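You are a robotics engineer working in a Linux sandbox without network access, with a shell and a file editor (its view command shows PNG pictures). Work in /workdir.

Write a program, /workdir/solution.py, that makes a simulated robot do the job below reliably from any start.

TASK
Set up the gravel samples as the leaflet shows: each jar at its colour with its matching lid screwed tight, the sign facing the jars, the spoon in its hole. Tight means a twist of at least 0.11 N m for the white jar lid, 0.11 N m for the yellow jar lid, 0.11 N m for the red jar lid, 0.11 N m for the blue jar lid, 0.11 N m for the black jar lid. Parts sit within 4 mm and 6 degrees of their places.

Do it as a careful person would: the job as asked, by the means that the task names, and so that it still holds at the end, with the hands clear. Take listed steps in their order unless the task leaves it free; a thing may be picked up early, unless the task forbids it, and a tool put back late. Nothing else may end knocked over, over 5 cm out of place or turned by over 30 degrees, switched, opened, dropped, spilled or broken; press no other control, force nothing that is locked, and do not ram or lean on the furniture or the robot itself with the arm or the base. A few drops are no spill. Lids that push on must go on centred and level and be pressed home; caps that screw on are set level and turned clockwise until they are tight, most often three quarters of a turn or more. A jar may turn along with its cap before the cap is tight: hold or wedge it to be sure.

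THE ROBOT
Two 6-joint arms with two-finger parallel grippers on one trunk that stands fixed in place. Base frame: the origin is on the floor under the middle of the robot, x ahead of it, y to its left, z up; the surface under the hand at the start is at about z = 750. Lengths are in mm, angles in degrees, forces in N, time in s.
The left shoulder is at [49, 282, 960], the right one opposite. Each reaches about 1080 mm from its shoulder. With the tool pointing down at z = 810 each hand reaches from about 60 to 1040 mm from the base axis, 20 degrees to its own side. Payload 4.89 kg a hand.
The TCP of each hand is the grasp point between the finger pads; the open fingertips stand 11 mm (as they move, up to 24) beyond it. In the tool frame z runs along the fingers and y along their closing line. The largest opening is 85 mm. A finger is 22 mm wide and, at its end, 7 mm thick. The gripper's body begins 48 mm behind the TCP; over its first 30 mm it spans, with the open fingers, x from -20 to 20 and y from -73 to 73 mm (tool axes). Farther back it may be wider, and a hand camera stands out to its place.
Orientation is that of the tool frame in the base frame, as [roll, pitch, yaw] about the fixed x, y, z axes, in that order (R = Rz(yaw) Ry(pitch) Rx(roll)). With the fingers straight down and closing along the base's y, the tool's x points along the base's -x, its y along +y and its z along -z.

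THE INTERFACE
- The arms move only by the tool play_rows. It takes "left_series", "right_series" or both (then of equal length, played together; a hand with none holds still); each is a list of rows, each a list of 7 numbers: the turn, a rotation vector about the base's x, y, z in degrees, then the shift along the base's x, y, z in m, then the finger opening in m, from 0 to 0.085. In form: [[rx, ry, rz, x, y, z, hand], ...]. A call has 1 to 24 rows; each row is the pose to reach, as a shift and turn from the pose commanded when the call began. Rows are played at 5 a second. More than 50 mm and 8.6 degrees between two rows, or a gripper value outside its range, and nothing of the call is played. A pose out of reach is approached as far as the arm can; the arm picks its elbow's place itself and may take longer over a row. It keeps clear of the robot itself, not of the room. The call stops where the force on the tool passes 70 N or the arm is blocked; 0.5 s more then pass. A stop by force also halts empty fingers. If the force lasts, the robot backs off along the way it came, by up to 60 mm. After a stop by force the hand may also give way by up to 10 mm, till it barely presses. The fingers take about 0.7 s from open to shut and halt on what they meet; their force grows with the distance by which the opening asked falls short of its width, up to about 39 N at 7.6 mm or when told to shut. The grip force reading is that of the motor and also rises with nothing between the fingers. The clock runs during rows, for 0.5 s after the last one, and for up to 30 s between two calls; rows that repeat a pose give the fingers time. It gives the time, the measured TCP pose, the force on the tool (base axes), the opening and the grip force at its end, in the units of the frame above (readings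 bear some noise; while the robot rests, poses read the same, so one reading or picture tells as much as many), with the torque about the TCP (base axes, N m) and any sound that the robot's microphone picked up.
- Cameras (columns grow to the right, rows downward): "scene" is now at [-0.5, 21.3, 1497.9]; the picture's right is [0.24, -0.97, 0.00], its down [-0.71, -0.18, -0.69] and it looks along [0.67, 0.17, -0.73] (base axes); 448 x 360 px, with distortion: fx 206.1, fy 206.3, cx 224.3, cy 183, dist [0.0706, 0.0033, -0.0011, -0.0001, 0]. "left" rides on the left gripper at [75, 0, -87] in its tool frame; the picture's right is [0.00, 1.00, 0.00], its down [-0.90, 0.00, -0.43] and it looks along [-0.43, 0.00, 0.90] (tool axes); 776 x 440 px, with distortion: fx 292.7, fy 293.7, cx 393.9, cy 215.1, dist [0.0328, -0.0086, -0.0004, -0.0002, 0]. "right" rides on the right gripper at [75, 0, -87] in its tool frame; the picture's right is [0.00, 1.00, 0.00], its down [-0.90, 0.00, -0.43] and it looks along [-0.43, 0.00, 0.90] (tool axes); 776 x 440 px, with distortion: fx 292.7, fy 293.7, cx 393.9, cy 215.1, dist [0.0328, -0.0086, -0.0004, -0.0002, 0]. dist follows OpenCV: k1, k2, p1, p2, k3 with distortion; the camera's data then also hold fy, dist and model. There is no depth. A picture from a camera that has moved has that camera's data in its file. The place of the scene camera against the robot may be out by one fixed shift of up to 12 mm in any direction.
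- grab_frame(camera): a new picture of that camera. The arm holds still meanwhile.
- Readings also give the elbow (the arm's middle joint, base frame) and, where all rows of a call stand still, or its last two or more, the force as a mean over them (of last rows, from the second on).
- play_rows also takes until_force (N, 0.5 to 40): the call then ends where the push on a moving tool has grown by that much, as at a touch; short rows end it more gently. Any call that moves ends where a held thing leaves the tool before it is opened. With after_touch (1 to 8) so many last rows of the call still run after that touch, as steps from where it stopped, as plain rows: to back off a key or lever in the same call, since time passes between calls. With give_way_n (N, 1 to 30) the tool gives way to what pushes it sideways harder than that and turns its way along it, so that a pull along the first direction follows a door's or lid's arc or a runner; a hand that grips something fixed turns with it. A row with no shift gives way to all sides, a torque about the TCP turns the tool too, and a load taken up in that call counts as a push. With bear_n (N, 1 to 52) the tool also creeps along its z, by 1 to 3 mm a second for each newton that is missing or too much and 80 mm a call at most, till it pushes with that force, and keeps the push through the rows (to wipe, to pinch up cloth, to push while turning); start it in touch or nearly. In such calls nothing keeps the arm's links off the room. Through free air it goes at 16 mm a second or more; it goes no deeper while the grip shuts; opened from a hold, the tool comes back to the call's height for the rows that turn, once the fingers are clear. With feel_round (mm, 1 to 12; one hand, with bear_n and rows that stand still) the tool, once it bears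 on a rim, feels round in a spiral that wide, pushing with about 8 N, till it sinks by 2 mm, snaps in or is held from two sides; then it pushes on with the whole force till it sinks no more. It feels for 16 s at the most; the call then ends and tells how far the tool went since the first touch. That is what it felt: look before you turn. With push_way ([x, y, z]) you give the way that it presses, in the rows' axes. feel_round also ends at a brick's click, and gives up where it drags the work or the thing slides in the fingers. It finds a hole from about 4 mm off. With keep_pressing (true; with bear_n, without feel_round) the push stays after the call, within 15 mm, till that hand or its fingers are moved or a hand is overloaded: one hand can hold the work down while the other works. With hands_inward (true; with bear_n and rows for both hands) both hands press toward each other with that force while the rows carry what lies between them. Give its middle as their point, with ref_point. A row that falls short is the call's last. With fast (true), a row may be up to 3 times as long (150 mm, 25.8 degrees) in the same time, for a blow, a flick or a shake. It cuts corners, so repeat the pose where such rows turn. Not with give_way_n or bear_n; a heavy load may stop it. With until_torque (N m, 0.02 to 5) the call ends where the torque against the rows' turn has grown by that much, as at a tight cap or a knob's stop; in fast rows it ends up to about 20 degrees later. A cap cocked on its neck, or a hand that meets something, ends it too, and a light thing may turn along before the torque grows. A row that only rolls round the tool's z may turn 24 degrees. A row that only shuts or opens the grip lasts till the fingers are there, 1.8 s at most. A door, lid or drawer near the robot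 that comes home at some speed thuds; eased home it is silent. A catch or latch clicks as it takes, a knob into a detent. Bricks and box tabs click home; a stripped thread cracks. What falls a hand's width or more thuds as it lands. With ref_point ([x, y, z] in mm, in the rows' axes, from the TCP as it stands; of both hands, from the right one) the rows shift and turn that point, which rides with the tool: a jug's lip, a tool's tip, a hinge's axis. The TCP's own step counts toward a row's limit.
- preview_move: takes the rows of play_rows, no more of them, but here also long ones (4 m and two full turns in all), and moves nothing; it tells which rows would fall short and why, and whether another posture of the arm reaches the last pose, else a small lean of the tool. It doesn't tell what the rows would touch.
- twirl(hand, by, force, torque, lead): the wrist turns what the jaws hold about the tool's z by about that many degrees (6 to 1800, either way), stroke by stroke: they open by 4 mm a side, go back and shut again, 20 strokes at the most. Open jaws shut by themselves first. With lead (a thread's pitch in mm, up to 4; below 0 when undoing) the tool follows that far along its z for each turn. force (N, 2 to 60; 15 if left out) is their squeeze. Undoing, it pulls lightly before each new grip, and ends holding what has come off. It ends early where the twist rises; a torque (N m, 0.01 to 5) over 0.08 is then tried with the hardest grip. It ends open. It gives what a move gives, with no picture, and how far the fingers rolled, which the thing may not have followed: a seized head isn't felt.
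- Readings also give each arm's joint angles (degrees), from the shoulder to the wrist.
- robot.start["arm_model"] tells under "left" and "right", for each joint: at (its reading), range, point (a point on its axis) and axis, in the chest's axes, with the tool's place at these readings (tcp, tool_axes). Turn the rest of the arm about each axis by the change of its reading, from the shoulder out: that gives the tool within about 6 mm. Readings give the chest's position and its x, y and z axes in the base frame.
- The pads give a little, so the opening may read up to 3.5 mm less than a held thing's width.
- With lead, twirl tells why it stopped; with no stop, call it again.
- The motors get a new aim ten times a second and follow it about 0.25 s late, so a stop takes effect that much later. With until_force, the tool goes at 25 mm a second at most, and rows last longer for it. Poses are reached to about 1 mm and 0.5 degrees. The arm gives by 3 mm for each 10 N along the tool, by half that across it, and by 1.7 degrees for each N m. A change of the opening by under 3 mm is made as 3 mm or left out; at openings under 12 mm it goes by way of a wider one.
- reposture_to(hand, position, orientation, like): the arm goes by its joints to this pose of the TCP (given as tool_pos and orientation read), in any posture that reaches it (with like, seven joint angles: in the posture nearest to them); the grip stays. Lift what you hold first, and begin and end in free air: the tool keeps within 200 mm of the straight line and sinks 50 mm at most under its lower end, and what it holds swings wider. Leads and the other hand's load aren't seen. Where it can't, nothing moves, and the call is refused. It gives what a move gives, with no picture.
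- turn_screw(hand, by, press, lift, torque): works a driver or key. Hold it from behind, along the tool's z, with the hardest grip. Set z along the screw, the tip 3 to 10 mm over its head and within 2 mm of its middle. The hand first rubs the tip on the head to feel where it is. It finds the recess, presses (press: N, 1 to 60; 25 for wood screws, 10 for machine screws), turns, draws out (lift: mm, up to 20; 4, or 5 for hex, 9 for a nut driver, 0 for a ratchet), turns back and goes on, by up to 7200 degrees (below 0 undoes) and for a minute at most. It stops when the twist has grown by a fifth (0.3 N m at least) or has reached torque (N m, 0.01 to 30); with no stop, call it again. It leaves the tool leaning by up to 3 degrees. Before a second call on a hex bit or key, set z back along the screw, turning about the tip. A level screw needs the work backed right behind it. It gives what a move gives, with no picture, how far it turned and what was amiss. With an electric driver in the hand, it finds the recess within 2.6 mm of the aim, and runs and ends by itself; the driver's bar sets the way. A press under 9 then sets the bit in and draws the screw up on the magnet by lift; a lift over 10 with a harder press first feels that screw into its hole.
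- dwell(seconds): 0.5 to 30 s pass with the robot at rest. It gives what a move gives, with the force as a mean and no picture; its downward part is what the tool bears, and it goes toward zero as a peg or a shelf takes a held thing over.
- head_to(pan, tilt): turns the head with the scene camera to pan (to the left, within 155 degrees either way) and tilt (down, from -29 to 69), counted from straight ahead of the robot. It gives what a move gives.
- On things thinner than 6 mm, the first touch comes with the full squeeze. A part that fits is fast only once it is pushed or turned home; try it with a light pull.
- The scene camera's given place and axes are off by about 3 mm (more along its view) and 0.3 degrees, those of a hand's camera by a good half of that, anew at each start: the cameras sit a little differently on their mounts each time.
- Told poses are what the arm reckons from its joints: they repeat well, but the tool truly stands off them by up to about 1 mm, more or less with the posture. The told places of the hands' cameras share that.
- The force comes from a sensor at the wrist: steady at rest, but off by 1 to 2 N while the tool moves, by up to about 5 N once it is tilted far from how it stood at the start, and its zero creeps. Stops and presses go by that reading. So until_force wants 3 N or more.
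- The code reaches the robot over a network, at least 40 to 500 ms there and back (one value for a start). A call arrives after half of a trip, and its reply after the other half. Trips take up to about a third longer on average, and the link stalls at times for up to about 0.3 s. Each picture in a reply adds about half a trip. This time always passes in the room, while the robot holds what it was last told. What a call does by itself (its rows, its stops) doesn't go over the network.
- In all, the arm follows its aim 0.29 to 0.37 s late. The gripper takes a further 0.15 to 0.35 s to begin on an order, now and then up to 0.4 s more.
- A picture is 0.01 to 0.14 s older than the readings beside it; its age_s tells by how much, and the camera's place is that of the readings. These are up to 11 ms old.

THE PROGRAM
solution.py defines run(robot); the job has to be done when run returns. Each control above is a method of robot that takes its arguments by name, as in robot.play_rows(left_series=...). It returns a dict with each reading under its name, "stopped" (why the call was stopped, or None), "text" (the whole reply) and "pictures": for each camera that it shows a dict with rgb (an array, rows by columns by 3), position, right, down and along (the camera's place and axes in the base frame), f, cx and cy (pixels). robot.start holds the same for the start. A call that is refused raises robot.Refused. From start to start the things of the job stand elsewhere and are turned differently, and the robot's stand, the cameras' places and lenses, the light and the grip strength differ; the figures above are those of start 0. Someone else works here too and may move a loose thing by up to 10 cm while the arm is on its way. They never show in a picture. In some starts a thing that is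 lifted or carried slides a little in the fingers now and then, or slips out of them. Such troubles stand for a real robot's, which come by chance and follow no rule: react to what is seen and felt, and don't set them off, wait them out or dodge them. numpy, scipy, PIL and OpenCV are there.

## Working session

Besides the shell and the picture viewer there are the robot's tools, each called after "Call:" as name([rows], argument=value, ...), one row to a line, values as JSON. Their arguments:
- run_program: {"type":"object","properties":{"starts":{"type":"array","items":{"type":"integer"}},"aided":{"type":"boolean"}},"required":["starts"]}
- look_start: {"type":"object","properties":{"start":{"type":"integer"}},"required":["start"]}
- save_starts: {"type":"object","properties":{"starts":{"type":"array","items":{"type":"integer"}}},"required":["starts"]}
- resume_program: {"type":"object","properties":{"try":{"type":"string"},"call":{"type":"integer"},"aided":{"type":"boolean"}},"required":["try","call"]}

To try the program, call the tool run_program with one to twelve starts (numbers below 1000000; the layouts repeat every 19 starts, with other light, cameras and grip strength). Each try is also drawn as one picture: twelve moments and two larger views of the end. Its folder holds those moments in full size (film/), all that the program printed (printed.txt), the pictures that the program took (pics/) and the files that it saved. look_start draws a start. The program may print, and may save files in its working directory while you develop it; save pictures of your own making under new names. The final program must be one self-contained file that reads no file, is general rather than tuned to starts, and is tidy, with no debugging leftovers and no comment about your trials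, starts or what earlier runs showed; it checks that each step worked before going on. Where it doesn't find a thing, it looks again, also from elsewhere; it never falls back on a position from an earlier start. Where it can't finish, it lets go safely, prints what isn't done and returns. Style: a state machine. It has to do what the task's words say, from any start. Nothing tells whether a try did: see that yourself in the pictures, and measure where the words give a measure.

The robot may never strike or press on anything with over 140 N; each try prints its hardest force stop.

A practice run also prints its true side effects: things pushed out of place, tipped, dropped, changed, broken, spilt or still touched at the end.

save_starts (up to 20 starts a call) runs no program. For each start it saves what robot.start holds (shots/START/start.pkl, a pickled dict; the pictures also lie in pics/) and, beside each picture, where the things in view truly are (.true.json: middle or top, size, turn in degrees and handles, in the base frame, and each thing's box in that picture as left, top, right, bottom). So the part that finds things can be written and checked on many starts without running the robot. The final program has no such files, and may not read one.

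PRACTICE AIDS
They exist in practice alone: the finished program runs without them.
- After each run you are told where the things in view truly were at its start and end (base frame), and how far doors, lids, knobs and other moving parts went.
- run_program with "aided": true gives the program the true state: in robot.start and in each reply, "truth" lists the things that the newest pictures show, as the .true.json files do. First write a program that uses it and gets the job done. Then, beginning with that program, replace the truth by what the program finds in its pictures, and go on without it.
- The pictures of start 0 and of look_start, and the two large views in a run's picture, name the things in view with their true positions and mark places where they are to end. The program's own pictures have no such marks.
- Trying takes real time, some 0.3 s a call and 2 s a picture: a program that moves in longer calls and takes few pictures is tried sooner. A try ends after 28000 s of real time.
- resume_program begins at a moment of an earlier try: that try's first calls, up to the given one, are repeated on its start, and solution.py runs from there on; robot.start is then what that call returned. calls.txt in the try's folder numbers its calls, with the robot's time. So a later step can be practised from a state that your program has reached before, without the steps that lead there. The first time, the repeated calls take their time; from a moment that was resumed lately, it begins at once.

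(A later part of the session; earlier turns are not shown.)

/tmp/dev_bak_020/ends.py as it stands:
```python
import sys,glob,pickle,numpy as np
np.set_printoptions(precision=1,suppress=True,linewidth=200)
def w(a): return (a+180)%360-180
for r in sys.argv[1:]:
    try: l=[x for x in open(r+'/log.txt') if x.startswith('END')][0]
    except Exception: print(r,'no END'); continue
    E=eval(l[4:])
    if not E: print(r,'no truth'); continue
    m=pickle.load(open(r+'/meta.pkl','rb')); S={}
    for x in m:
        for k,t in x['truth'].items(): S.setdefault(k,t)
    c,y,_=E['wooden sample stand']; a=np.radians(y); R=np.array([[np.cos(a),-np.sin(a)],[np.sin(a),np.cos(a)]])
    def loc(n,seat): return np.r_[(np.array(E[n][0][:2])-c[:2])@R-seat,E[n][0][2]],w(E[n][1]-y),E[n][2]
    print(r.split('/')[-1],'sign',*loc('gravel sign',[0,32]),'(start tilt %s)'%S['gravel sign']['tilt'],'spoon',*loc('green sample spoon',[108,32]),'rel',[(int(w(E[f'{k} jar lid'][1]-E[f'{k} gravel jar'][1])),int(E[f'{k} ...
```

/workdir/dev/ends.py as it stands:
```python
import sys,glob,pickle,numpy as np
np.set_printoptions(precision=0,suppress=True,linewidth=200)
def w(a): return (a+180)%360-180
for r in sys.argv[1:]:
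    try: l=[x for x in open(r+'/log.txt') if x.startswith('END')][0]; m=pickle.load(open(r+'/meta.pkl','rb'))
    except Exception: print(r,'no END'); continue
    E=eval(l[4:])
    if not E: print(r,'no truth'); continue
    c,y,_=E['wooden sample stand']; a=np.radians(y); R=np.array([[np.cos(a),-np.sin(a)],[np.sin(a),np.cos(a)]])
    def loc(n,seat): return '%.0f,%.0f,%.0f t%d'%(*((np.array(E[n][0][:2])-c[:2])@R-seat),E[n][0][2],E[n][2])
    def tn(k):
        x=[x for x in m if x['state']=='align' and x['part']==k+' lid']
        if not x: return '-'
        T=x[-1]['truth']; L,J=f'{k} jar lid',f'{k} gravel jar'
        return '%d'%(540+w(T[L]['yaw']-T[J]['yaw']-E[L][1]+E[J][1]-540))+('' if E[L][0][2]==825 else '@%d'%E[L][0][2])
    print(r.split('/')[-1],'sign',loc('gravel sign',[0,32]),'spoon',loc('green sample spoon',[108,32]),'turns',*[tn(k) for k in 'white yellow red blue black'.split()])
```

Call:
run_program(starts=[26,27,28,29,30,31,32,33,34,35,36,37], aided=true)

```text
start 26: the program ran to its end; ended at 729 s after 372 calls; force stops 0; side effects: none; picture: runs/022_start26/film.png
truly, at the start (base frame, mm): wooden sample stand middle [776.0, 114.0, 764.0], turned 29.0 degrees; white gravel jar middle [834.0, 319.0, 789.0], turned -101.0 degrees; yellow gravel jar middle [737.0, 476.0, 789.0], turned -101.0 degrees; red gravel jar middle [786.0, 398.0, 789.0], turned -101.0 degrees; blue gravel jar middle [712.0, 342.0, 789.0], turned -101.0 degrees; black gravel jar middle [859.0, 453.0, 789.0], turned -101.0 degrees; gravel sign middle [851.0, -100.0, 816.0], turned -90.0 degrees; green sample spoon middle [845.0, -202.0, 806.0], turned -90.0 degrees; white jar lid middle [702.0, -120.0, 761.0], turned -90.0 degrees;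 yellow jar lid middle [702.0, -188.0, 761.0], turned -90.0 degrees; red jar lid middle [770.0, -155.0, 761.0], turned -90.0 degrees; blue jar lid middle [770.0, -80.0, 761.0], turned -90.0 degrees; black jar lid middle [702.0, -52.0, 761.0], turned -90.0 degrees; jar tray middle [786.0, 398.0, 756.0], turned -101.0 degrees; lid tray middle [770.0, -120.0, 760.0], turned -90.0 degrees; tare key middle [944.0, -265.0, 777.0], slid to -0.0 (shut 0.0, open 2.0)
truly, at the end (base frame, mm): wooden sample stand middle [674.0, 130.0, 764.0], turned -90.0 degrees; white gravel jar middle [670.0, 226.0, 793.0], turned -92.0 degrees; yellow gravel jar middle [669.0, 179.0, 793.0], turned -93.0 degrees; red gravel jar middle [670.0, 130.0, 793.0], turned -94.0 degrees; blue gravel jar middle [669.0, 83.0, 793.0], turned -95.0 degrees; black gravel jar middle [669.0, 33.0, 793.0], turned -91.0 degrees; gravel sign middle [703.0, 130.0, 820.0], turned -90.0 degrees; green sample spoon middle [707.0, 21.0, 810.0], turned -91.0 degrees; white jar lid middle [670.0, 226.0, 825.0], turned -172.0 degrees; yellow jar lid middle [669.0, 179.0, 825.0], turned -165.0 degrees; red jar lid middle [670.0, 130.0, 825.0], turned -167.0 degrees; blue jar lid middle [669.0, 83.0, 825.0], turned -171.0 degrees; black jar lid middle [669.0, 33.0, 825.0], turned 173.0 degrees; jar tray middle [786.0, 398.0, 756.0], turned -101.0 degrees
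truly, parts that move: tare key slides from 0 (shut) to 2 (open) mm: -0 at the start, -0 to -0 on the way, -0 at the end; on/off key slides from 0 (shut) to 2 (open) mm: -0 at the start, -0 to -0 on the way, -0 at the end
All parts are in place.
t 729.2 calls 372 cpu 60

start 27: the program ran to its end; ended at 788 s after 383 calls; force stops 0; side effects: none; picture: runs/022_start27/film.png
truly, at the start (base frame, mm): wooden sample stand middle [788.0, 151.0, 764.0], turned -68.0 degrees; white gravel jar middle [832.0, 350.0, 789.0], turned -88.0 degrees; yellow gravel jar middle [704.0, 483.0, 789.0], turned -88.0 degrees; red gravel jar middle [768.0, 417.0, 789.0], turned -88.0 degrees; blue gravel jar middle [708.0, 347.0, 789.0], turned -88.0 degrees; black gravel jar middle [828.0, 486.0, 789.0], turned -88.0 degrees; gravel sign middle [844.0, -103.0, 816.0], turned -92.0 degrees; green sample spoon middle [834.0, -205.0, 806.0], turned -92.0 degrees; white jar lid middle [694.0, -117.0, 761.0], turned -92.0 degrees; yellow jar lid middle [691.0, -185.0, 761.0], turned -92.0 degrees; red jar lid middle [760.0, -155.0, 761.0], turned -92.0 degrees; blue jar lid middle [763.0, -80.0, 761.0], turned -92.0 degrees; black jar lid middle [696.0, -49.0, 761.0], turned -92.0 degrees; lid tray middle [762.0, -120.0, 760.0], turned -92.0 degrees; jar tray middle [768.0, 417.0, 756.0], turned -88.0 degrees; tare key middle [944.0, -265.0, 777.0], slid to -0.0 (shut 0.0, open 2.0)
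truly, at the end (base frame, mm): wooden sample stand middle [669.0, 132.0, 764.0], turned -91.0 degrees; white gravel jar middle [664.0, 228.0, 793.0], turned -96.0 degrees; yellow gravel jar middle [664.0, 181.0, 793.0], turned -91.0 degrees; red gravel jar middle [664.0, 132.0, 793.0], turned -97.0 degrees; blue gravel jar middle [663.0, 84.0, 793.0], turned -96.0 degrees; black gravel jar middle [663.0, 37.0, 793.0], turned -97.0 degrees; gravel sign middle [697.0, 133.0, 820.0], turned -91.0 degrees; green sample spoon middle [700.0, 24.0, 810.0], turned -91.0 degrees; white jar lid middle [664.0, 228.0, 825.0], turned -169.0 degrees; yellow jar lid middle [664.0, 181.0, 825.0], turned -172.0 degrees; red jar lid middle [664.0, 132.0, 825.0], turned 175.0 degrees; blue jar lid middle [663.0, 84.0, 825.0], turned -172.0 degrees; black jar lid middle [663.0, 37.0, 825.0], turned 167.0 degrees; jar tray middle [768.0, 417.0, 756.0], turned -88.0 degrees; lid tray middle [759.0, -120.0, 760.0], turned -92.0 degrees
truly, parts that move: tare key slides from 0 (shut) to 2 (open) mm: -0 at the start, -0 to -0 on the way, -0 at the end; on/off key slides from 0 (shut) to 2 (open) mm: -0 at the start, -0 to -0 on the way, -0 at the end; tape roll turns from 0 (shut) to 360 (open) degrees: 0 at the start, 0 to 0 on the way, 0 at the end
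arrange (stand): the left hand was stopped: stopped in row 4 (left hand): the held thing left the tool; the commanded pose is now the measured one
All parts are in place.
t 787.6 calls 383 cpu 74

start 28: the program ran to its end; ended at 737 s after 346 calls; force stops 0; side effects: none; picture: runs/022_start28/film.png
truly, at the start (base frame, mm): wooden sample stand middle [874.0, 100.0, 764.0], turned -133.0 degrees; white gravel jar middle [929.0, 305.0, 789.0], turned -85.0 degrees; yellow gravel jar middle [794.0, 430.0, 789.0], turned -85.0 degrees; red gravel jar middle [861.0, 368.0, 789.0], turned -85.0 degrees; blue gravel jar middle [805.0, 295.0, 789.0], turned -85.0 degrees; black gravel jar middle [917.0, 441.0, 789.0], turned -85.0 degrees; gravel sign middle [901.0, -150.0, 816.0], turned -90.0 degrees; green sample spoon middle [895.0, -252.0, 806.0], turned -90.0 degrees; white jar lid middle [752.0, -170.0, 761.0], turned -90.0 degrees; yellow jar lid middle [752.0, -238.0, 761.0], turned -90.0 degrees; red jar lid middle [820.0, -205.0, 761.0], turned -90.0 degrees; blue jar lid middle [820.0, -130.0, 761.0], turned -90.0 degrees; black jar lid middle [752.0, -102.0, 761.0], turned -90.0 degrees; jar tray middle [861.0, 368.0, 756.0], turned -85.0 degrees; lid tray middle [820.0, -170.0, 760.0], turned -90.0 degrees
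truly, at the end (base frame, mm): wooden sample stand middle [718.0, 81.0, 764.0], turned -90.0 degrees; white gravel jar middle [713.0, 178.0, 793.0], turned -90.0 degrees; yellow gravel jar middle [714.0, 130.0, 793.0], turned -93.0 degrees; red gravel jar middle [714.0, 81.0, 793.0], turned -96.0 degrees; blue gravel jar middle [713.0, 34.0, 793.0], turned -97.0 degrees; black gravel jar middle [713.0, -15.0, 793.0], turned -92.0 degrees; gravel sign middle [753.0, 82.0, 821.0], turned -90.0 degrees; green sample spoon middle [750.0, -26.0, 810.0], turned -90.0 degrees; white jar lid middle [713.0, 178.0, 825.0], turned -166.0 degrees; yellow jar lid middle [714.0, 130.0, 825.0], turned -167.0 degrees; red jar lid middle [714.0, 81.0, 825.0], turned -172.0 degrees; blue jar lid middle [713.0, 34.0, 825.0], turned -173.0 degrees; black jar lid middle [713.0, -15.0, 825.0], turned 177.0 degrees; jar tray middle [861.0, 368.0, 756.0], turned -85.0 degrees
truly, parts that move: on/off key slides from 0 (shut) to 2 (open) mm: -0 at the start, -0 to -0 on the way, -0 at the end; tare key slides from 0 (shut) to 2 (open) mm: -0 at the start, -0 to -0 on the way, -0 at the end; tape roll turns from 0 (shut) to 360 (open) degrees: 0 at the start, 0 to 0 on the way, 0 at the end
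carry (sign): the right hand was stopped: stopped in row 5 (right hand): the held thing left the tool; the commanded pose is now the measured one
All parts are in place.
t 737.0 calls 346 cpu 50

start 29: the program ran to its end; ended at 718 s after 337 calls; force stops 0; side effects: none; picture: runs/022_start29/film.png
truly, at the start (base frame, mm): wooden sample stand middle [833.0, 39.0, 764.0], turned 159.0 degrees; white gravel jar middle [928.0, 244.0, 789.0], turned -92.0 degrees; yellow gravel jar middle [808.0, 384.0, 789.0], turned -92.0 degrees; red gravel jar middle [868.0, 314.0, 789.0], turned -92.0 degrees; blue gravel jar middle [804.0, 248.0, 789.0], turned -92.0 degrees; black gravel jar middle [932.0, 380.0, 789.0], turned -92.0 degrees; gravel sign middle [895.0, -204.0, 816.0], turned -93.0 degrees; green sample spoon middle [884.0, -305.0, 806.0], turned -93.0 degrees; white jar lid middle [745.0, -216.0, 761.0], turned -93.0 degrees; yellow jar lid middle [742.0, -284.0, 761.0], turned -93.0 degrees; red jar lid middle [811.0, -255.0, 761.0], turned -93.0 degrees; blue jar lid middle [815.0, -180.0, 761.0], turned -93.0 degrees; black jar lid middle [749.0, -148.0, 761.0], turned -93.0 degrees; lid tray middle [813.0, -220.0, 760.0], turned -93.0 degrees
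truly, at the end (base frame, mm): wooden sample stand middle [729.0, 36.0, 764.0], turned -90.0 degrees; white gravel jar middle [724.0, 132.0, 793.0], turned -92.0 degrees; yellow gravel jar middle [723.0, 85.0, 793.0], turned -93.0 degrees; red gravel jar middle [724.0, 36.0, 793.0], turned -93.0 degrees; blue gravel jar middle [725.0, -12.0, 793.0], turned -83.0 degrees; black gravel jar middle [725.0, -59.0, 793.0], turned -90.0 degrees; gravel sign middle [758.0, 36.0, 820.0], turned -90.0 degrees; green sample spoon middle [762.0, -72.0, 810.0], turned -90.0 degrees; white jar lid middle [724.0, 132.0, 825.0], turned -172.0 degrees; yellow jar lid middle [723.0, 85.0, 825.0], turned -172.0 degrees; red jar lid middle [724.0, 36.0, 825.0], turned -175.0 degrees; blue jar lid middle [725.0, -12.0, 825.0], turned -172.0 degrees; black jar lid middle [725.0, -59.0, 825.0], turned 179.0 degrees; lid tray middle [813.0, -220.0, 760.0], turned -93.0 degrees; jar tray middle [868.0, 314.0, 756.0], turned -92.0 degrees
truly, parts that move: on/off key slides from 0 (shut) to 2 (open) mm: -0 at the start, -0 to -0 on the way, -0 at the end; tare key slides from 0 (shut) to 2 (open) mm: -0 at the start, -0 to -0 on the way, -0 at the end; tape roll turns from 0 (shut) to 360 (open) degrees: 0 at the start, 0 to 0 on the way, 0 at the end
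All parts are in place.
t 717.9 calls 337 cpu 61

start 30: the program ran to its end; ended at 771 s after 369 calls; force stops 0; side effects: none; picture: runs/022_start30/film.png
truly, at the start (base frame, mm): wooden sample stand middle [849.0, 40.0, 764.0], turned -2.0 degrees; white gravel jar middle [902.0, 233.0, 789.0], turned -83.0 degrees; yellow gravel jar middle [763.0, 353.0, 789.0], turned -83.0 degrees; red gravel jar middle [832.0, 293.0, 789.0], turned -83.0 degrees; blue gravel jar middle [779.0, 218.0, 789.0], turned -83.0 degrees; black gravel jar middle [886.0, 368.0, 789.0], turned -83.0 degrees; gravel sign middle [889.0, -158.0, 816.0], turned -91.0 degrees; green sample spoon middle [880.0, -260.0, 806.0], turned -91.0 degrees; white jar lid middle [739.0, -175.0, 761.0], turned -91.0 degrees; yellow jar lid middle [738.0, -243.0, 761.0], turned -91.0 degrees; red jar lid middle [806.0, -211.0, 761.0], turned -91.0 degrees; blue jar lid middle [808.0, -136.0, 761.0], turned -91.0 degrees; black jar lid middle [740.0, -107.0, 761.0], turned -91.0 degrees; lid tray middle [807.0, -176.0, 760.0], turned -91.0 degrees; jar tray middle [832.0, 293.0, 756.0], turned -83.0 degrees
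truly, at the end (base frame, mm): wooden sample stand middle [793.0, 55.0, 764.0], turned -141.0 degrees; white gravel jar middle [864.0, 120.0, 793.0], turned -149.0 degrees; yellow gravel jar middle [827.0, 89.0, 793.0], turned -143.0 degrees; red gravel jar middle [789.0, 61.0, 793.0], turned -145.0 degrees; blue gravel jar middle [752.0, 30.0, 793.0], turned -143.0 degrees; black gravel jar middle [715.0, 1.0, 793.0], turned -145.0 degrees; gravel sign middle [811.0, 34.0, 820.0], turned -141.0 degrees; green sample spoon middle [729.0, -38.0, 810.0], turned -141.0 degrees; white jar lid middle [864.0, 120.0, 825.0], turned 100.0 degrees; yellow jar lid middle [827.0, 89.0, 825.0], turned 104.0 degrees; red jar lid middle [789.0, 61.0, 825.0], turned 143.0 degrees; blue jar lid middle [752.0, 30.0, 825.0], turned 142.0 degrees; black jar lid middle [715.0, 1.0, 825.0], turned 120.0 degrees; jar tray middle [832.0, 293.0, 756.0], turned -83.0 degrees; lid tray middle [804.0, -176.0, 760.0], turned -91.0 degrees
truly, parts that move: on/off key slides from 0 (shut) to 2 (open) mm: -0 at the start, -0 to -0 on the way, -0 at the end; tare key slides from 0 (shut) to 2 (open) mm: -0 at the start, -0 to -0 on the way, -0 at the end; right near flap turns from 90 (shut) to 0 (open) degrees: 0.1 at the start, 0.1 to 0.1 on the way, 0.1 at the end
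grasp (white jar): it isn't between the fingers
All parts are in place.
t 771.4 calls 369 cpu 46

start 31: the program ran to its end; ended at 816 s after 336 calls; force stops 0; side effects: none; picture: runs/022_start31/film.png
truly, at the start (base frame, mm): wooden sample stand middle [799.0, 6.0, 764.0], turned -25.0 degrees; white gravel jar middle [836.0, 167.0, 789.0], turned -88.0 degrees; yellow gravel jar middle [707.0, 299.0, 789.0], turned -88.0 degrees; red gravel jar middle [772.0, 233.0, 789.0], turned -88.0 degrees; blue gravel jar middle [712.0, 163.0, 789.0], turned -88.0 degrees; black gravel jar middle [831.0, 303.0, 789.0], turned -88.0 degrees; gravel sign middle [831.0, -262.0, 816.0], turned -88.0 degrees; green sample spoon middle [829.0, -364.0, 806.0], turned -88.0 degrees; white jar lid middle [682.0, -289.0, 761.0], turned -88.0 degrees; yellow jar lid middle [685.0, -356.0, 761.0], turned -88.0 degrees; red jar lid middle [752.0, -321.0, 761.0], turned -88.0 degrees; blue jar lid middle [748.0, -246.0, 761.0], turned -88.0 degrees; black jar lid middle [679.0, -221.0, 761.0], turned -88.0 degrees; lid tray middle [750.0, -286.0, 760.0], turned -88.0 degrees; tare key middle [944.0, -415.0, 777.0], slid to -0.0 (shut 0.0, open 2.0); jar tray middle [772.0, 233.0, 756.0], turned -88.0 degrees
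truly, at the end (base frame, mm): wooden sample stand middle [674.0, -37.0, 764.0], turned -90.0 degrees; white gravel jar middle [669.0, 60.0, 793.0], turned -90.0 degrees; yellow gravel jar middle [669.0, 11.0, 793.0], turned -96.0 degrees; red gravel jar middle [669.0, -37.0, 793.0], turned -95.0 degrees; blue gravel jar middle [669.0, -85.0, 793.0], turned -93.0 degrees; black gravel jar middle [669.0, -133.0, 793.0], turned -96.0 degrees; gravel sign middle [706.0, -37.0, 820.0], turned -90.0 degrees; green sample spoon middle [706.0, -144.0, 810.0], turned -91.0 degrees; white jar lid middle [669.0, 60.0, 825.0], turned -163.0 degrees; yellow jar lid middle [669.0, 11.0, 825.0], turned -171.0 degrees; red jar lid middle [669.0, -37.0, 825.0], turned -167.0 degrees; blue jar lid middle [669.0, -85.0, 825.0], turned -167.0 degrees; black jar lid middle [669.0, -133.0, 825.0], turned 170.0 degrees; lid tray middle [749.0, -286.0, 760.0], turned -87.0 degrees; jar tray middle [772.0, 233.0, 756.0], turned -88.0 degrees
truly, parts that move: tare key slides from 0 (shut) to 2 (open) mm: -0 at the start, -0 to -0 on the way, -0 at the end; on/off key slides from 0 (shut) to 2 (open) mm: -0 at the start, -0 to -0 on the way, -0 at the end; tape roll turns from 0 (shut) to 360 (open) degrees: 0 at the start, 0 to 0 on the way, 0 at the end
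All parts are in place.
t 815.6 calls 336 cpu 55

start 32: the program ran to its end; ended at 772 s after 371 calls; force stops 0; side effects: none; picture: runs/022_start32/film.png
truly, at the start (base frame, mm): wooden sample stand middle [842.0, 118.0, 764.0], turned 149.0 degrees; white gravel jar middle [877.0, 297.0, 789.0], turned -93.0 degrees; yellow gravel jar middle [762.0, 440.0, 789.0], turned -93.0 degrees; red gravel jar middle [819.0, 369.0, 789.0], turned -93.0 degrees; blue gravel jar middle [753.0, 305.0, 789.0], turned -93.0 degrees; black gravel jar middle [885.0, 433.0, 789.0], turned -93.0 degrees; gravel sign middle [895.0, -120.0, 816.0], turned -92.0 degrees; green sample spoon middle [884.0, -221.0, 806.0], turned -92.0 degrees; white jar lid middle [745.0, -133.0, 761.0], turned -92.0 degrees; yellow jar lid middle [742.0, -201.0, 761.0], turned -92.0 degrees; red jar lid middle [811.0, -171.0, 761.0], turned -92.0 degrees; blue jar lid middle [814.0, -96.0, 761.0], turned -92.0 degrees; black jar lid middle [748.0, -66.0, 761.0], turned -92.0 degrees; lid tray middle [813.0, -136.0, 760.0], turned -92.0 degrees; jar tray middle [819.0, 369.0, 756.0], turned -93.0 degrees
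truly, at the end (base frame, mm): wooden sample stand middle [726.0, 121.0, 764.0], turned -91.0 degrees; white gravel jar middle [723.0, 217.0, 793.0], turned -92.0 degrees; yellow gravel jar middle [720.0, 170.0, 793.0], turned -92.0 degrees; red gravel jar middle [721.0, 122.0, 793.0], turned -93.0 degrees; blue gravel jar middle [720.0, 74.0, 793.0], turned -96.0 degrees; black gravel jar middle [719.0, 26.0, 793.0], turned -95.0 degrees; gravel sign middle [758.0, 122.0, 820.0], turned -91.0 degrees; green sample spoon middle [756.0, 12.0, 810.0], turned -91.0 degrees; white jar lid middle [723.0, 217.0, 825.0], turned 135.0 degrees; yellow jar lid middle [720.0, 170.0, 825.0], turned 168.0 degrees; red jar lid middle [721.0, 122.0, 825.0], turned -166.0 degrees; blue jar lid middle [720.0, 74.0, 825.0], turned -169.0 degrees; black jar lid middle [719.0, 26.0, 825.0], turned 174.0 degrees; jar tray middle [819.0, 369.0, 756.0], turned -93.0 degrees
truly, parts that move: on/off key slides from 0 (shut) to 2 (open) mm: -0 at the start, -0 to -0 on the way, -0 at the end; tare key slides from 0 (shut) to 2 (open) mm: -0 at the start, -0 to -0 on the way, -0 at the end; tape roll turns from 0 (shut) to 360 (open) degrees: 0 at the start, 0 to 0 on the way, 0 at the end
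All parts are in place.
t 772.1 calls 371 cpu 71

start 33: the program ran to its end; ended at 752 s after 337 calls; force stops 0; side effects: none; picture: runs/022_start33/film.png
truly, at the start (base frame, mm): wooden sample stand middle [845.0, 151.0, 764.0], turned 16.0 degrees; white gravel jar middle [858.0, 355.0, 789.0], turned -90.0 degrees; yellow gravel jar middle [733.0, 490.0, 789.0], turned -90.0 degrees; red gravel jar middle [796.0, 422.0, 789.0], turned -90.0 degrees; blue gravel jar middle [734.0, 354.0, 789.0], turned -90.0 degrees; black gravel jar middle [857.0, 491.0, 789.0], turned -90.0 degrees; gravel sign middle [901.0, -100.0, 816.0], turned -90.0 degrees; green sample spoon middle [895.0, -202.0, 806.0], turned -90.0 degrees; white jar lid middle [752.0, -120.0, 761.0], turned -90.0 degrees; yellow jar lid middle [752.0, -188.0, 761.0], turned -90.0 degrees; red jar lid middle [820.0, -155.0, 761.0], turned -90.0 degrees; blue jar lid middle [820.0, -80.0, 761.0], turned -90.0 degrees; black jar lid middle [752.0, -52.0, 761.0], turned -90.0 degrees; lid tray middle [820.0, -120.0, 760.0], turned -90.0 degrees; jar tray middle [796.0, 422.0, 756.0], turned -90.0 degrees
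truly, at the end (base frame, mm): wooden sample stand middle [723.0, 130.0, 764.0], turned -90.0 degrees; white gravel jar middle [718.0, 226.0, 793.0], turned -94.0 degrees; yellow gravel jar middle [718.0, 178.0, 793.0], turned -93.0 degrees; red gravel jar middle [718.0, 130.0, 793.0], turned -98.0 degrees; blue gravel jar middle [718.0, 83.0, 793.0], turned -93.0 degrees; black gravel jar middle [718.0, 34.0, 793.0], turned -92.0 degrees; gravel sign middle [752.0, 130.0, 820.0], turned -90.0 degrees; green sample spoon middle [755.0, 22.0, 810.0], turned -90.0 degrees; white jar lid middle [718.0, 226.0, 825.0], turned 111.0 degrees; yellow jar lid middle [718.0, 178.0, 825.0], turned -168.0 degrees; red jar lid middle [718.0, 130.0, 825.0], turned -171.0 degrees; blue jar lid middle [718.0, 83.0, 825.0], turned -169.0 degrees; black jar lid middle [718.0, 34.0, 825.0], turned 173.0 degrees; jar tray middle [796.0, 422.0, 756.0], turned -90.0 degrees
truly, parts that move: on/off key slides from 0 (shut) to 2 (open) mm: -0 at the start, -0 to -0 on the way, -0 at the end; tare key slides from 0 (shut) to 2 (open) mm: -0 at the start, -0 to -0 on the way, -0 at the end; tape roll turns from 0 (shut) to 360 (open) degrees: 0 at the start, 0 to 0 on the way, 0 at the end
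All parts are in place.
t 752.0 calls 337 cpu 55

start 34: the program ran to its end; ended at 897 s after 357 calls; force stops 0; side effects: none; picture: runs/022_start34/film.png
truly, at the start (base frame, mm): wooden sample stand middle [754.0, 26.0, 764.0], turned 2.0 degrees; white gravel jar middle [777.0, 203.0, 789.0], turned -98.0 degrees; yellow gravel jar middle [672.0, 354.0, 789.0], turned -98.0 degrees; red gravel jar middle [724.0, 279.0, 789.0], turned -98.0 degrees; blue gravel jar middle [654.0, 219.0, 789.0], turned -98.0 degrees; black gravel jar middle [795.0, 338.0, 789.0], turned -98.0 degrees; gravel sign middle [785.0, -185.0, 816.0], turned -93.0 degrees; green sample spoon middle [772.0, -286.0, 806.0], turned -93.0 degrees; white jar lid middle [634.0, -196.0, 761.0], turned -93.0 degrees; yellow jar lid middle [630.0, -264.0, 761.0], turned -93.0 degrees; red jar lid middle [700.0, -235.0, 761.0], turned -93.0 degrees; blue jar lid middle [705.0, -160.0, 761.0], turned -93.0 degrees; black jar lid middle [639.0, -128.0, 761.0], turned -93.0 degrees; jar tray middle [724.0, 279.0, 756.0], turned -98.0 degrees; lid tray middle [702.0, -200.0, 760.0], turned -93.0 degrees; tare key middle [894.0, -365.0, 777.0], slid to -0.0 (shut 0.0, open 2.0)
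truly, at the end (base frame, mm): wooden sample stand middle [779.0, 43.0, 764.0], turned -140.0 degrees; white gravel jar middle [849.0, 109.0, 793.0], turned -136.0 degrees; yellow gravel jar middle [811.0, 78.0, 793.0], turned -141.0 degrees; red gravel jar middle [775.0, 49.0, 793.0], turned -139.0 degrees; blue gravel jar middle [739.0, 17.0, 793.0], turned -142.0 degrees; black gravel jar middle [703.0, -15.0, 793.0], turned -139.0 degrees; gravel sign middle [799.0, 19.0, 820.0], turned -140.0 degrees; green sample spoon middle [717.0, -52.0, 810.0], turned -140.0 degrees; white jar lid middle [849.0, 109.0, 825.0], turned 106.0 degrees; yellow jar lid middle [811.0, 78.0, 825.0], turned 146.0 degrees; red jar lid middle [775.0, 49.0, 825.0], turned 145.0 degrees; blue jar lid middle [739.0, 17.0, 825.0], turned 143.0 degrees; black jar lid middle [703.0, -15.0, 825.0], turned 130.0 degrees; jar tray middle [724.0, 279.0, 756.0], turned -98.0 degrees; lid tray middle [701.0, -200.0, 760.0], turned -93.0 degrees; tare key middle [894.0, -365.0, 777.0], slid to -0.0 (shut 0.0, open 2.0)
truly, parts that move: tare key slides from 0 (shut) to 2 (open) mm: -0 at the start, -0 to -0 on the way, -0 at the end; on/off key slides from 0 (shut) to 2 (open) mm: -0 at the start, -0 to -0 on the way, -0 at the end
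All parts are in place.
t 896.8 calls 357 cpu 52

start 35: the program ran to its end; ended at 744 s after 355 calls; force stops 0; side effects: none; picture: runs/022_start35/film.png
truly, at the start (base frame, mm): wooden sample stand middle [785.0, 71.0, 764.0], turned 91.0 degrees; white gravel jar middle [771.0, 260.0, 789.0], turned -88.0 degrees; yellow gravel jar middle [643.0, 392.0, 789.0], turned -88.0 degrees; red gravel jar middle [707.0, 326.0, 789.0], turned -88.0 degrees; blue gravel jar middle [647.0, 256.0, 789.0], turned -88.0 degrees; black gravel jar middle [767.0, 396.0, 789.0], turned -88.0 degrees; gravel sign middle [736.0, -213.0, 816.0], turned -90.0 degrees; green sample spoon middle [730.0, -315.0, 806.0], turned -90.0 degrees; white jar lid middle [586.0, -233.0, 761.0], turned -90.0 degrees; yellow jar lid middle [586.0, -301.0, 761.0], turned -90.0 degrees; red jar lid middle [654.0, -268.0, 761.0], turned -90.0 degrees; blue jar lid middle [654.0, -193.0, 761.0], turned -90.0 degrees; black jar lid middle [586.0, -165.0, 761.0], turned -90.0 degrees; lid tray middle [654.0, -233.0, 760.0], turned -90.0 degrees; jar tray middle [707.0, 326.0, 756.0], turned -88.0 degrees; tare key middle [844.0, -365.0, 777.0], slid to -0.0 (shut 0.0, open 2.0)
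truly, at the end (base frame, mm): wooden sample stand middle [567.0, 21.0, 764.0], turned -90.0 degrees; white gravel jar middle [561.0, 118.0, 793.0], turned -100.0 degrees; yellow gravel jar middle [561.0, 71.0, 793.0], turned -103.0 degrees; red gravel jar middle [562.0, 22.0, 793.0], turned -93.0 degrees; blue gravel jar middle [562.0, -26.0, 793.0], turned -91.0 degrees; black gravel jar middle [561.0, -74.0, 793.0], turned -90.0 degrees; gravel sign middle [596.0, 22.0, 820.0], turned -90.0 degrees; green sample spoon middle [598.0, -87.0, 810.0], turned -90.0 degrees; white jar lid middle [561.0, 118.0, 825.0], turned -176.0 degrees; yellow jar lid middle [561.0, 71.0, 825.0], turned 161.0 degrees; red jar lid middle [562.0, 22.0, 825.0], turned -169.0 degrees; blue jar lid middle [562.0, -26.0, 825.0], turned -165.0 degrees; black jar lid middle [561.0, -74.0, 825.0], turned 176.0 degrees; jar tray middle [707.0, 326.0, 756.0], turned -88.0 degrees; lid tray middle [652.0, -233.0, 760.0], turned -90.0 degrees; tare key middle [844.0, -365.0, 777.0], slid to -0.0 (shut 0.0, open 2.0)
truly, parts that move: tare key slides from 0 (shut) to 2 (open) mm: -0 at the start, -0 to -0 on the way, -0 at the end; on/off key slides from 0 (shut) to 2 (open) mm: -0 at the start, -0 to -0 on the way, -0 at the end; tape roll turns from 0 (shut) to 360 (open) degrees: 0 at the start, 0 to 0 on the way, 0 at the end
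screw (white lid): the right hand was stopped: stopped in row 3 (right hand): the held thing left the tool; the commanded pose is now the measured one
screw (yellow lid): the right hand was stopped: stopped in row 4 (right hand): the held thing left the tool; the commanded pose is now the measured one
All parts are in place.
t 744.0 calls 355 cpu 57

start 36: the program ran to its end; ended at 727 s after 343 calls; force stops 2, the hardest at 70 N; side effects: none; picture: runs/022_start36/film.png
truly, at the start (base frame, mm): wooden sample stand middle [758.0, -57.0, 764.0], turned 143.0 degrees; white gravel jar middle [780.0, 145.0, 789.0], turned -95.0 degrees; yellow gravel jar middle [667.0, 291.0, 789.0], turned -95.0 degrees; red gravel jar middle [724.0, 218.0, 789.0], turned -95.0 degrees; blue gravel jar middle [656.0, 155.0, 789.0], turned -95.0 degrees; black gravel jar middle [791.0, 281.0, 789.0], turned -95.0 degrees; gravel sign middle [782.0, -321.0, 816.0], turned -89.0 degrees; green sample spoon middle [778.0, -423.0, 806.0], turned -89.0 degrees; white jar lid middle [633.0, -343.0, 761.0], turned -89.0 degrees; yellow jar lid middle [634.0, -411.0, 761.0], turned -89.0 degrees; red jar lid middle [702.0, -377.0, 761.0], turned -89.0 degrees; blue jar lid middle [701.0, -302.0, 761.0], turned -89.0 degrees; black jar lid middle [632.0, -275.0, 761.0], turned -89.0 degrees; lid tray middle [701.0, -342.0, 760.0], turned -89.0 degrees; jar tray middle [724.0, 218.0, 756.0], turned -95.0 degrees; tare key middle [894.0, -465.0, 777.0], slid to -0.0 (shut 0.0, open 2.0)
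truly, at the end (base frame, mm): wooden sample stand middle [626.0, -92.0, 764.0], turned -90.0 degrees; white gravel jar middle [620.0, 4.0, 793.0], turned -93.0 degrees; yellow gravel jar middle [621.0, -44.0, 793.0], turned -94.0 degrees; red gravel jar middle [621.0, -91.0, 793.0], turned -100.0 degrees; blue gravel jar middle [621.0, -140.0, 793.0], turned -93.0 degrees; black gravel jar middle [621.0, -188.0, 793.0], turned -91.0 degrees; gravel sign middle [657.0, -92.0, 820.0], turned -90.0 degrees; green sample spoon middle [658.0, -200.0, 810.0], turned -90.0 degrees; white jar lid middle [620.0, 4.0, 825.0], turned -168.0 degrees; yellow jar lid middle [621.0, -44.0, 825.0], turned -168.0 degrees; red jar lid middle [621.0, -91.0, 825.0], turned -179.0 degrees; blue jar lid middle [621.0, -140.0, 825.0], turned -171.0 degrees; black jar lid middle [621.0, -188.0, 825.0], turned 174.0 degrees; lid tray middle [702.0, -342.0, 760.0], turned -89.0 degrees; jar tray middle [724.0, 218.0, 756.0], turned -95.0 degrees; tare key middle [894.0, -465.0, 777.0], slid to -0.0 (shut 0.0, open 2.0)
truly, parts that move: tare key slides from 0 (shut) to 2 (open) mm: -0 at the start, -0 to -0 on the way, -0 at the end; on/off key slides from 0 (shut) to 2 (open) mm: -0 at the start, -0 to -0 on the way, -0 at the end
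All parts are in place.
t 726.5 calls 343 cpu 71

start 37: the program ran to its end; ended at 731 s after 341 calls; force stops 0; side effects: none; picture: runs/022_start37/film.png
truly, at the start (base frame, mm): wooden sample stand middle [881.0, -67.0, 764.0], turned -80.0 degrees; white gravel jar middle [822.0, 147.0, 789.0], turned -87.0 degrees; yellow gravel jar middle [691.0, 276.0, 789.0], turned -87.0 degrees; red gravel jar middle [756.0, 211.0, 789.0], turned -87.0 degrees; blue gravel jar middle [698.0, 141.0, 789.0], turned -87.0 degrees; black gravel jar middle [815.0, 282.0, 789.0], turned -87.0 degrees; gravel sign middle [836.0, -306.0, 816.0], turned -91.0 degrees; green sample spoon middle [829.0, -408.0, 806.0], turned -91.0 degrees; white jar lid middle [687.0, -325.0, 761.0], turned -91.0 degrees; yellow jar lid middle [686.0, -393.0, 761.0], turned -91.0 degrees; red jar lid middle [754.0, -361.0, 761.0], turned -91.0 degrees; blue jar lid middle [755.0, -286.0, 761.0], turned -91.0 degrees; black jar lid middle [687.0, -257.0, 761.0], turned -91.0 degrees; lid tray middle [755.0, -326.0, 760.0], turned -91.0 degrees; jar tray middle [756.0, 211.0, 756.0], turned -87.0 degrees
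truly, at the end (base frame, mm): wooden sample stand middle [675.0, -75.0, 764.0], turned -90.0 degrees; white gravel jar middle [670.0, 21.0, 793.0], turned -93.0 degrees; yellow gravel jar middle [670.0, -27.0, 793.0], turned -93.0 degrees; red gravel jar middle [670.0, -76.0, 793.0], turned -88.0 degrees; blue gravel jar middle [670.0, -124.0, 793.0], turned -85.0 degrees; black gravel jar middle [670.0, -172.0, 793.0], turned -90.0 degrees; gravel sign middle [706.0, -75.0, 820.0], turned -90.0 degrees; green sample spoon middle [708.0, -184.0, 810.0], turned -90.0 degrees; white jar lid middle [670.0, 21.0, 825.0], turned 170.0 degrees; yellow jar lid middle [670.0, -27.0, 825.0], turned 173.0 degrees; red jar lid middle [670.0, -76.0, 825.0], turned -164.0 degrees; blue jar lid middle [670.0, -124.0, 825.0], turned -170.0 degrees; black jar lid middle [670.0, -172.0, 825.0], turned 176.0 degrees; lid tray middle [755.0, -326.0, 760.0], turned -90.0 degrees; jar tray middle [757.0, 211.0, 756.0], turned -87.0 degrees
truly, parts that move: on/off key slides from 0 (shut) to 2 (open) mm: -0 at the start, -0 to -0 on the way, -0 at the end; tare key slides from 0 (shut) to 2 (open) mm: -0 at the start, -0 to -0 on the way, -0 at the end; tape roll turns from 0 (shut) to 360 (open) degrees: 0 at the start, 0 to 0 on the way, 0 at the end
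All parts are in place.
t 730.6 calls 341 cpu 66
```

```bash
cd /workdir && ls runs | tail -15 && python3 dev/ends.py runs/022* && wc -l dev/p*.py
```

```text
020_start24
020_start25
021_start15
022_start26
022_start27
022_start28
022_start29
022_start30
022_start31
022_start32
022_start33
022_start34
022_start35
022_start36
022_start37
022_start26 sign 0,-3,820 t4 spoon 1,1,810 t0 turns 540 533 533 537 536
022_start27 sign -1,-4,820 t4 spoon -1,1,810 t0 turns 535 540 540 536 536
022_start28 sign -1,3,821 t2 spoon -1,-0,810 t0 turns 536 534 536 535 532
022_start29 sign 0,-3,820 t4 spoon 0,1,810 t0 turns 540 537 538 540 531
022_start30 sign -1,-4,820 t4 spoon 0,-0,810 t0 turns 538 532 532 535 534
022_start31 sign 0,0,820 t0 spoon -1,-0,810 t0 turns 533 536 531 535 533
022_start32 sign -2,-0,820 t0 spoon 0,-0,810 t0 turns 533 536 532 533 533
022_start33 sign 0,-3,820 t2 spoon 0,-0,810 t0 turns 535 535 532 536 534
022_start34 sign 0,-1,820 t0 spoon 1,1,810 t0 turns 532 533 534 535 531
022_start35 sign -1,-3,820 t4 spoon 0,-1,810 t0 turns 536 536 537 534 533
022_start36 sign 0,-1,820 t0 spoon 0,-0,810 t0 turns 534 533 539 537 534
022_start37 sign 0,-1,820 t0 spoon 1,1,810 t0 turns 537 535 535 539 534
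  151 dev/p1_core.py
  134 dev/p2_view.py
   95 dev/p3_stand.py
   87 dev/p4_things.py
  195 dev/p5_parts.py
  188 dev/p6_hand.py
  579 dev/p7_job.py
 1429 total
```

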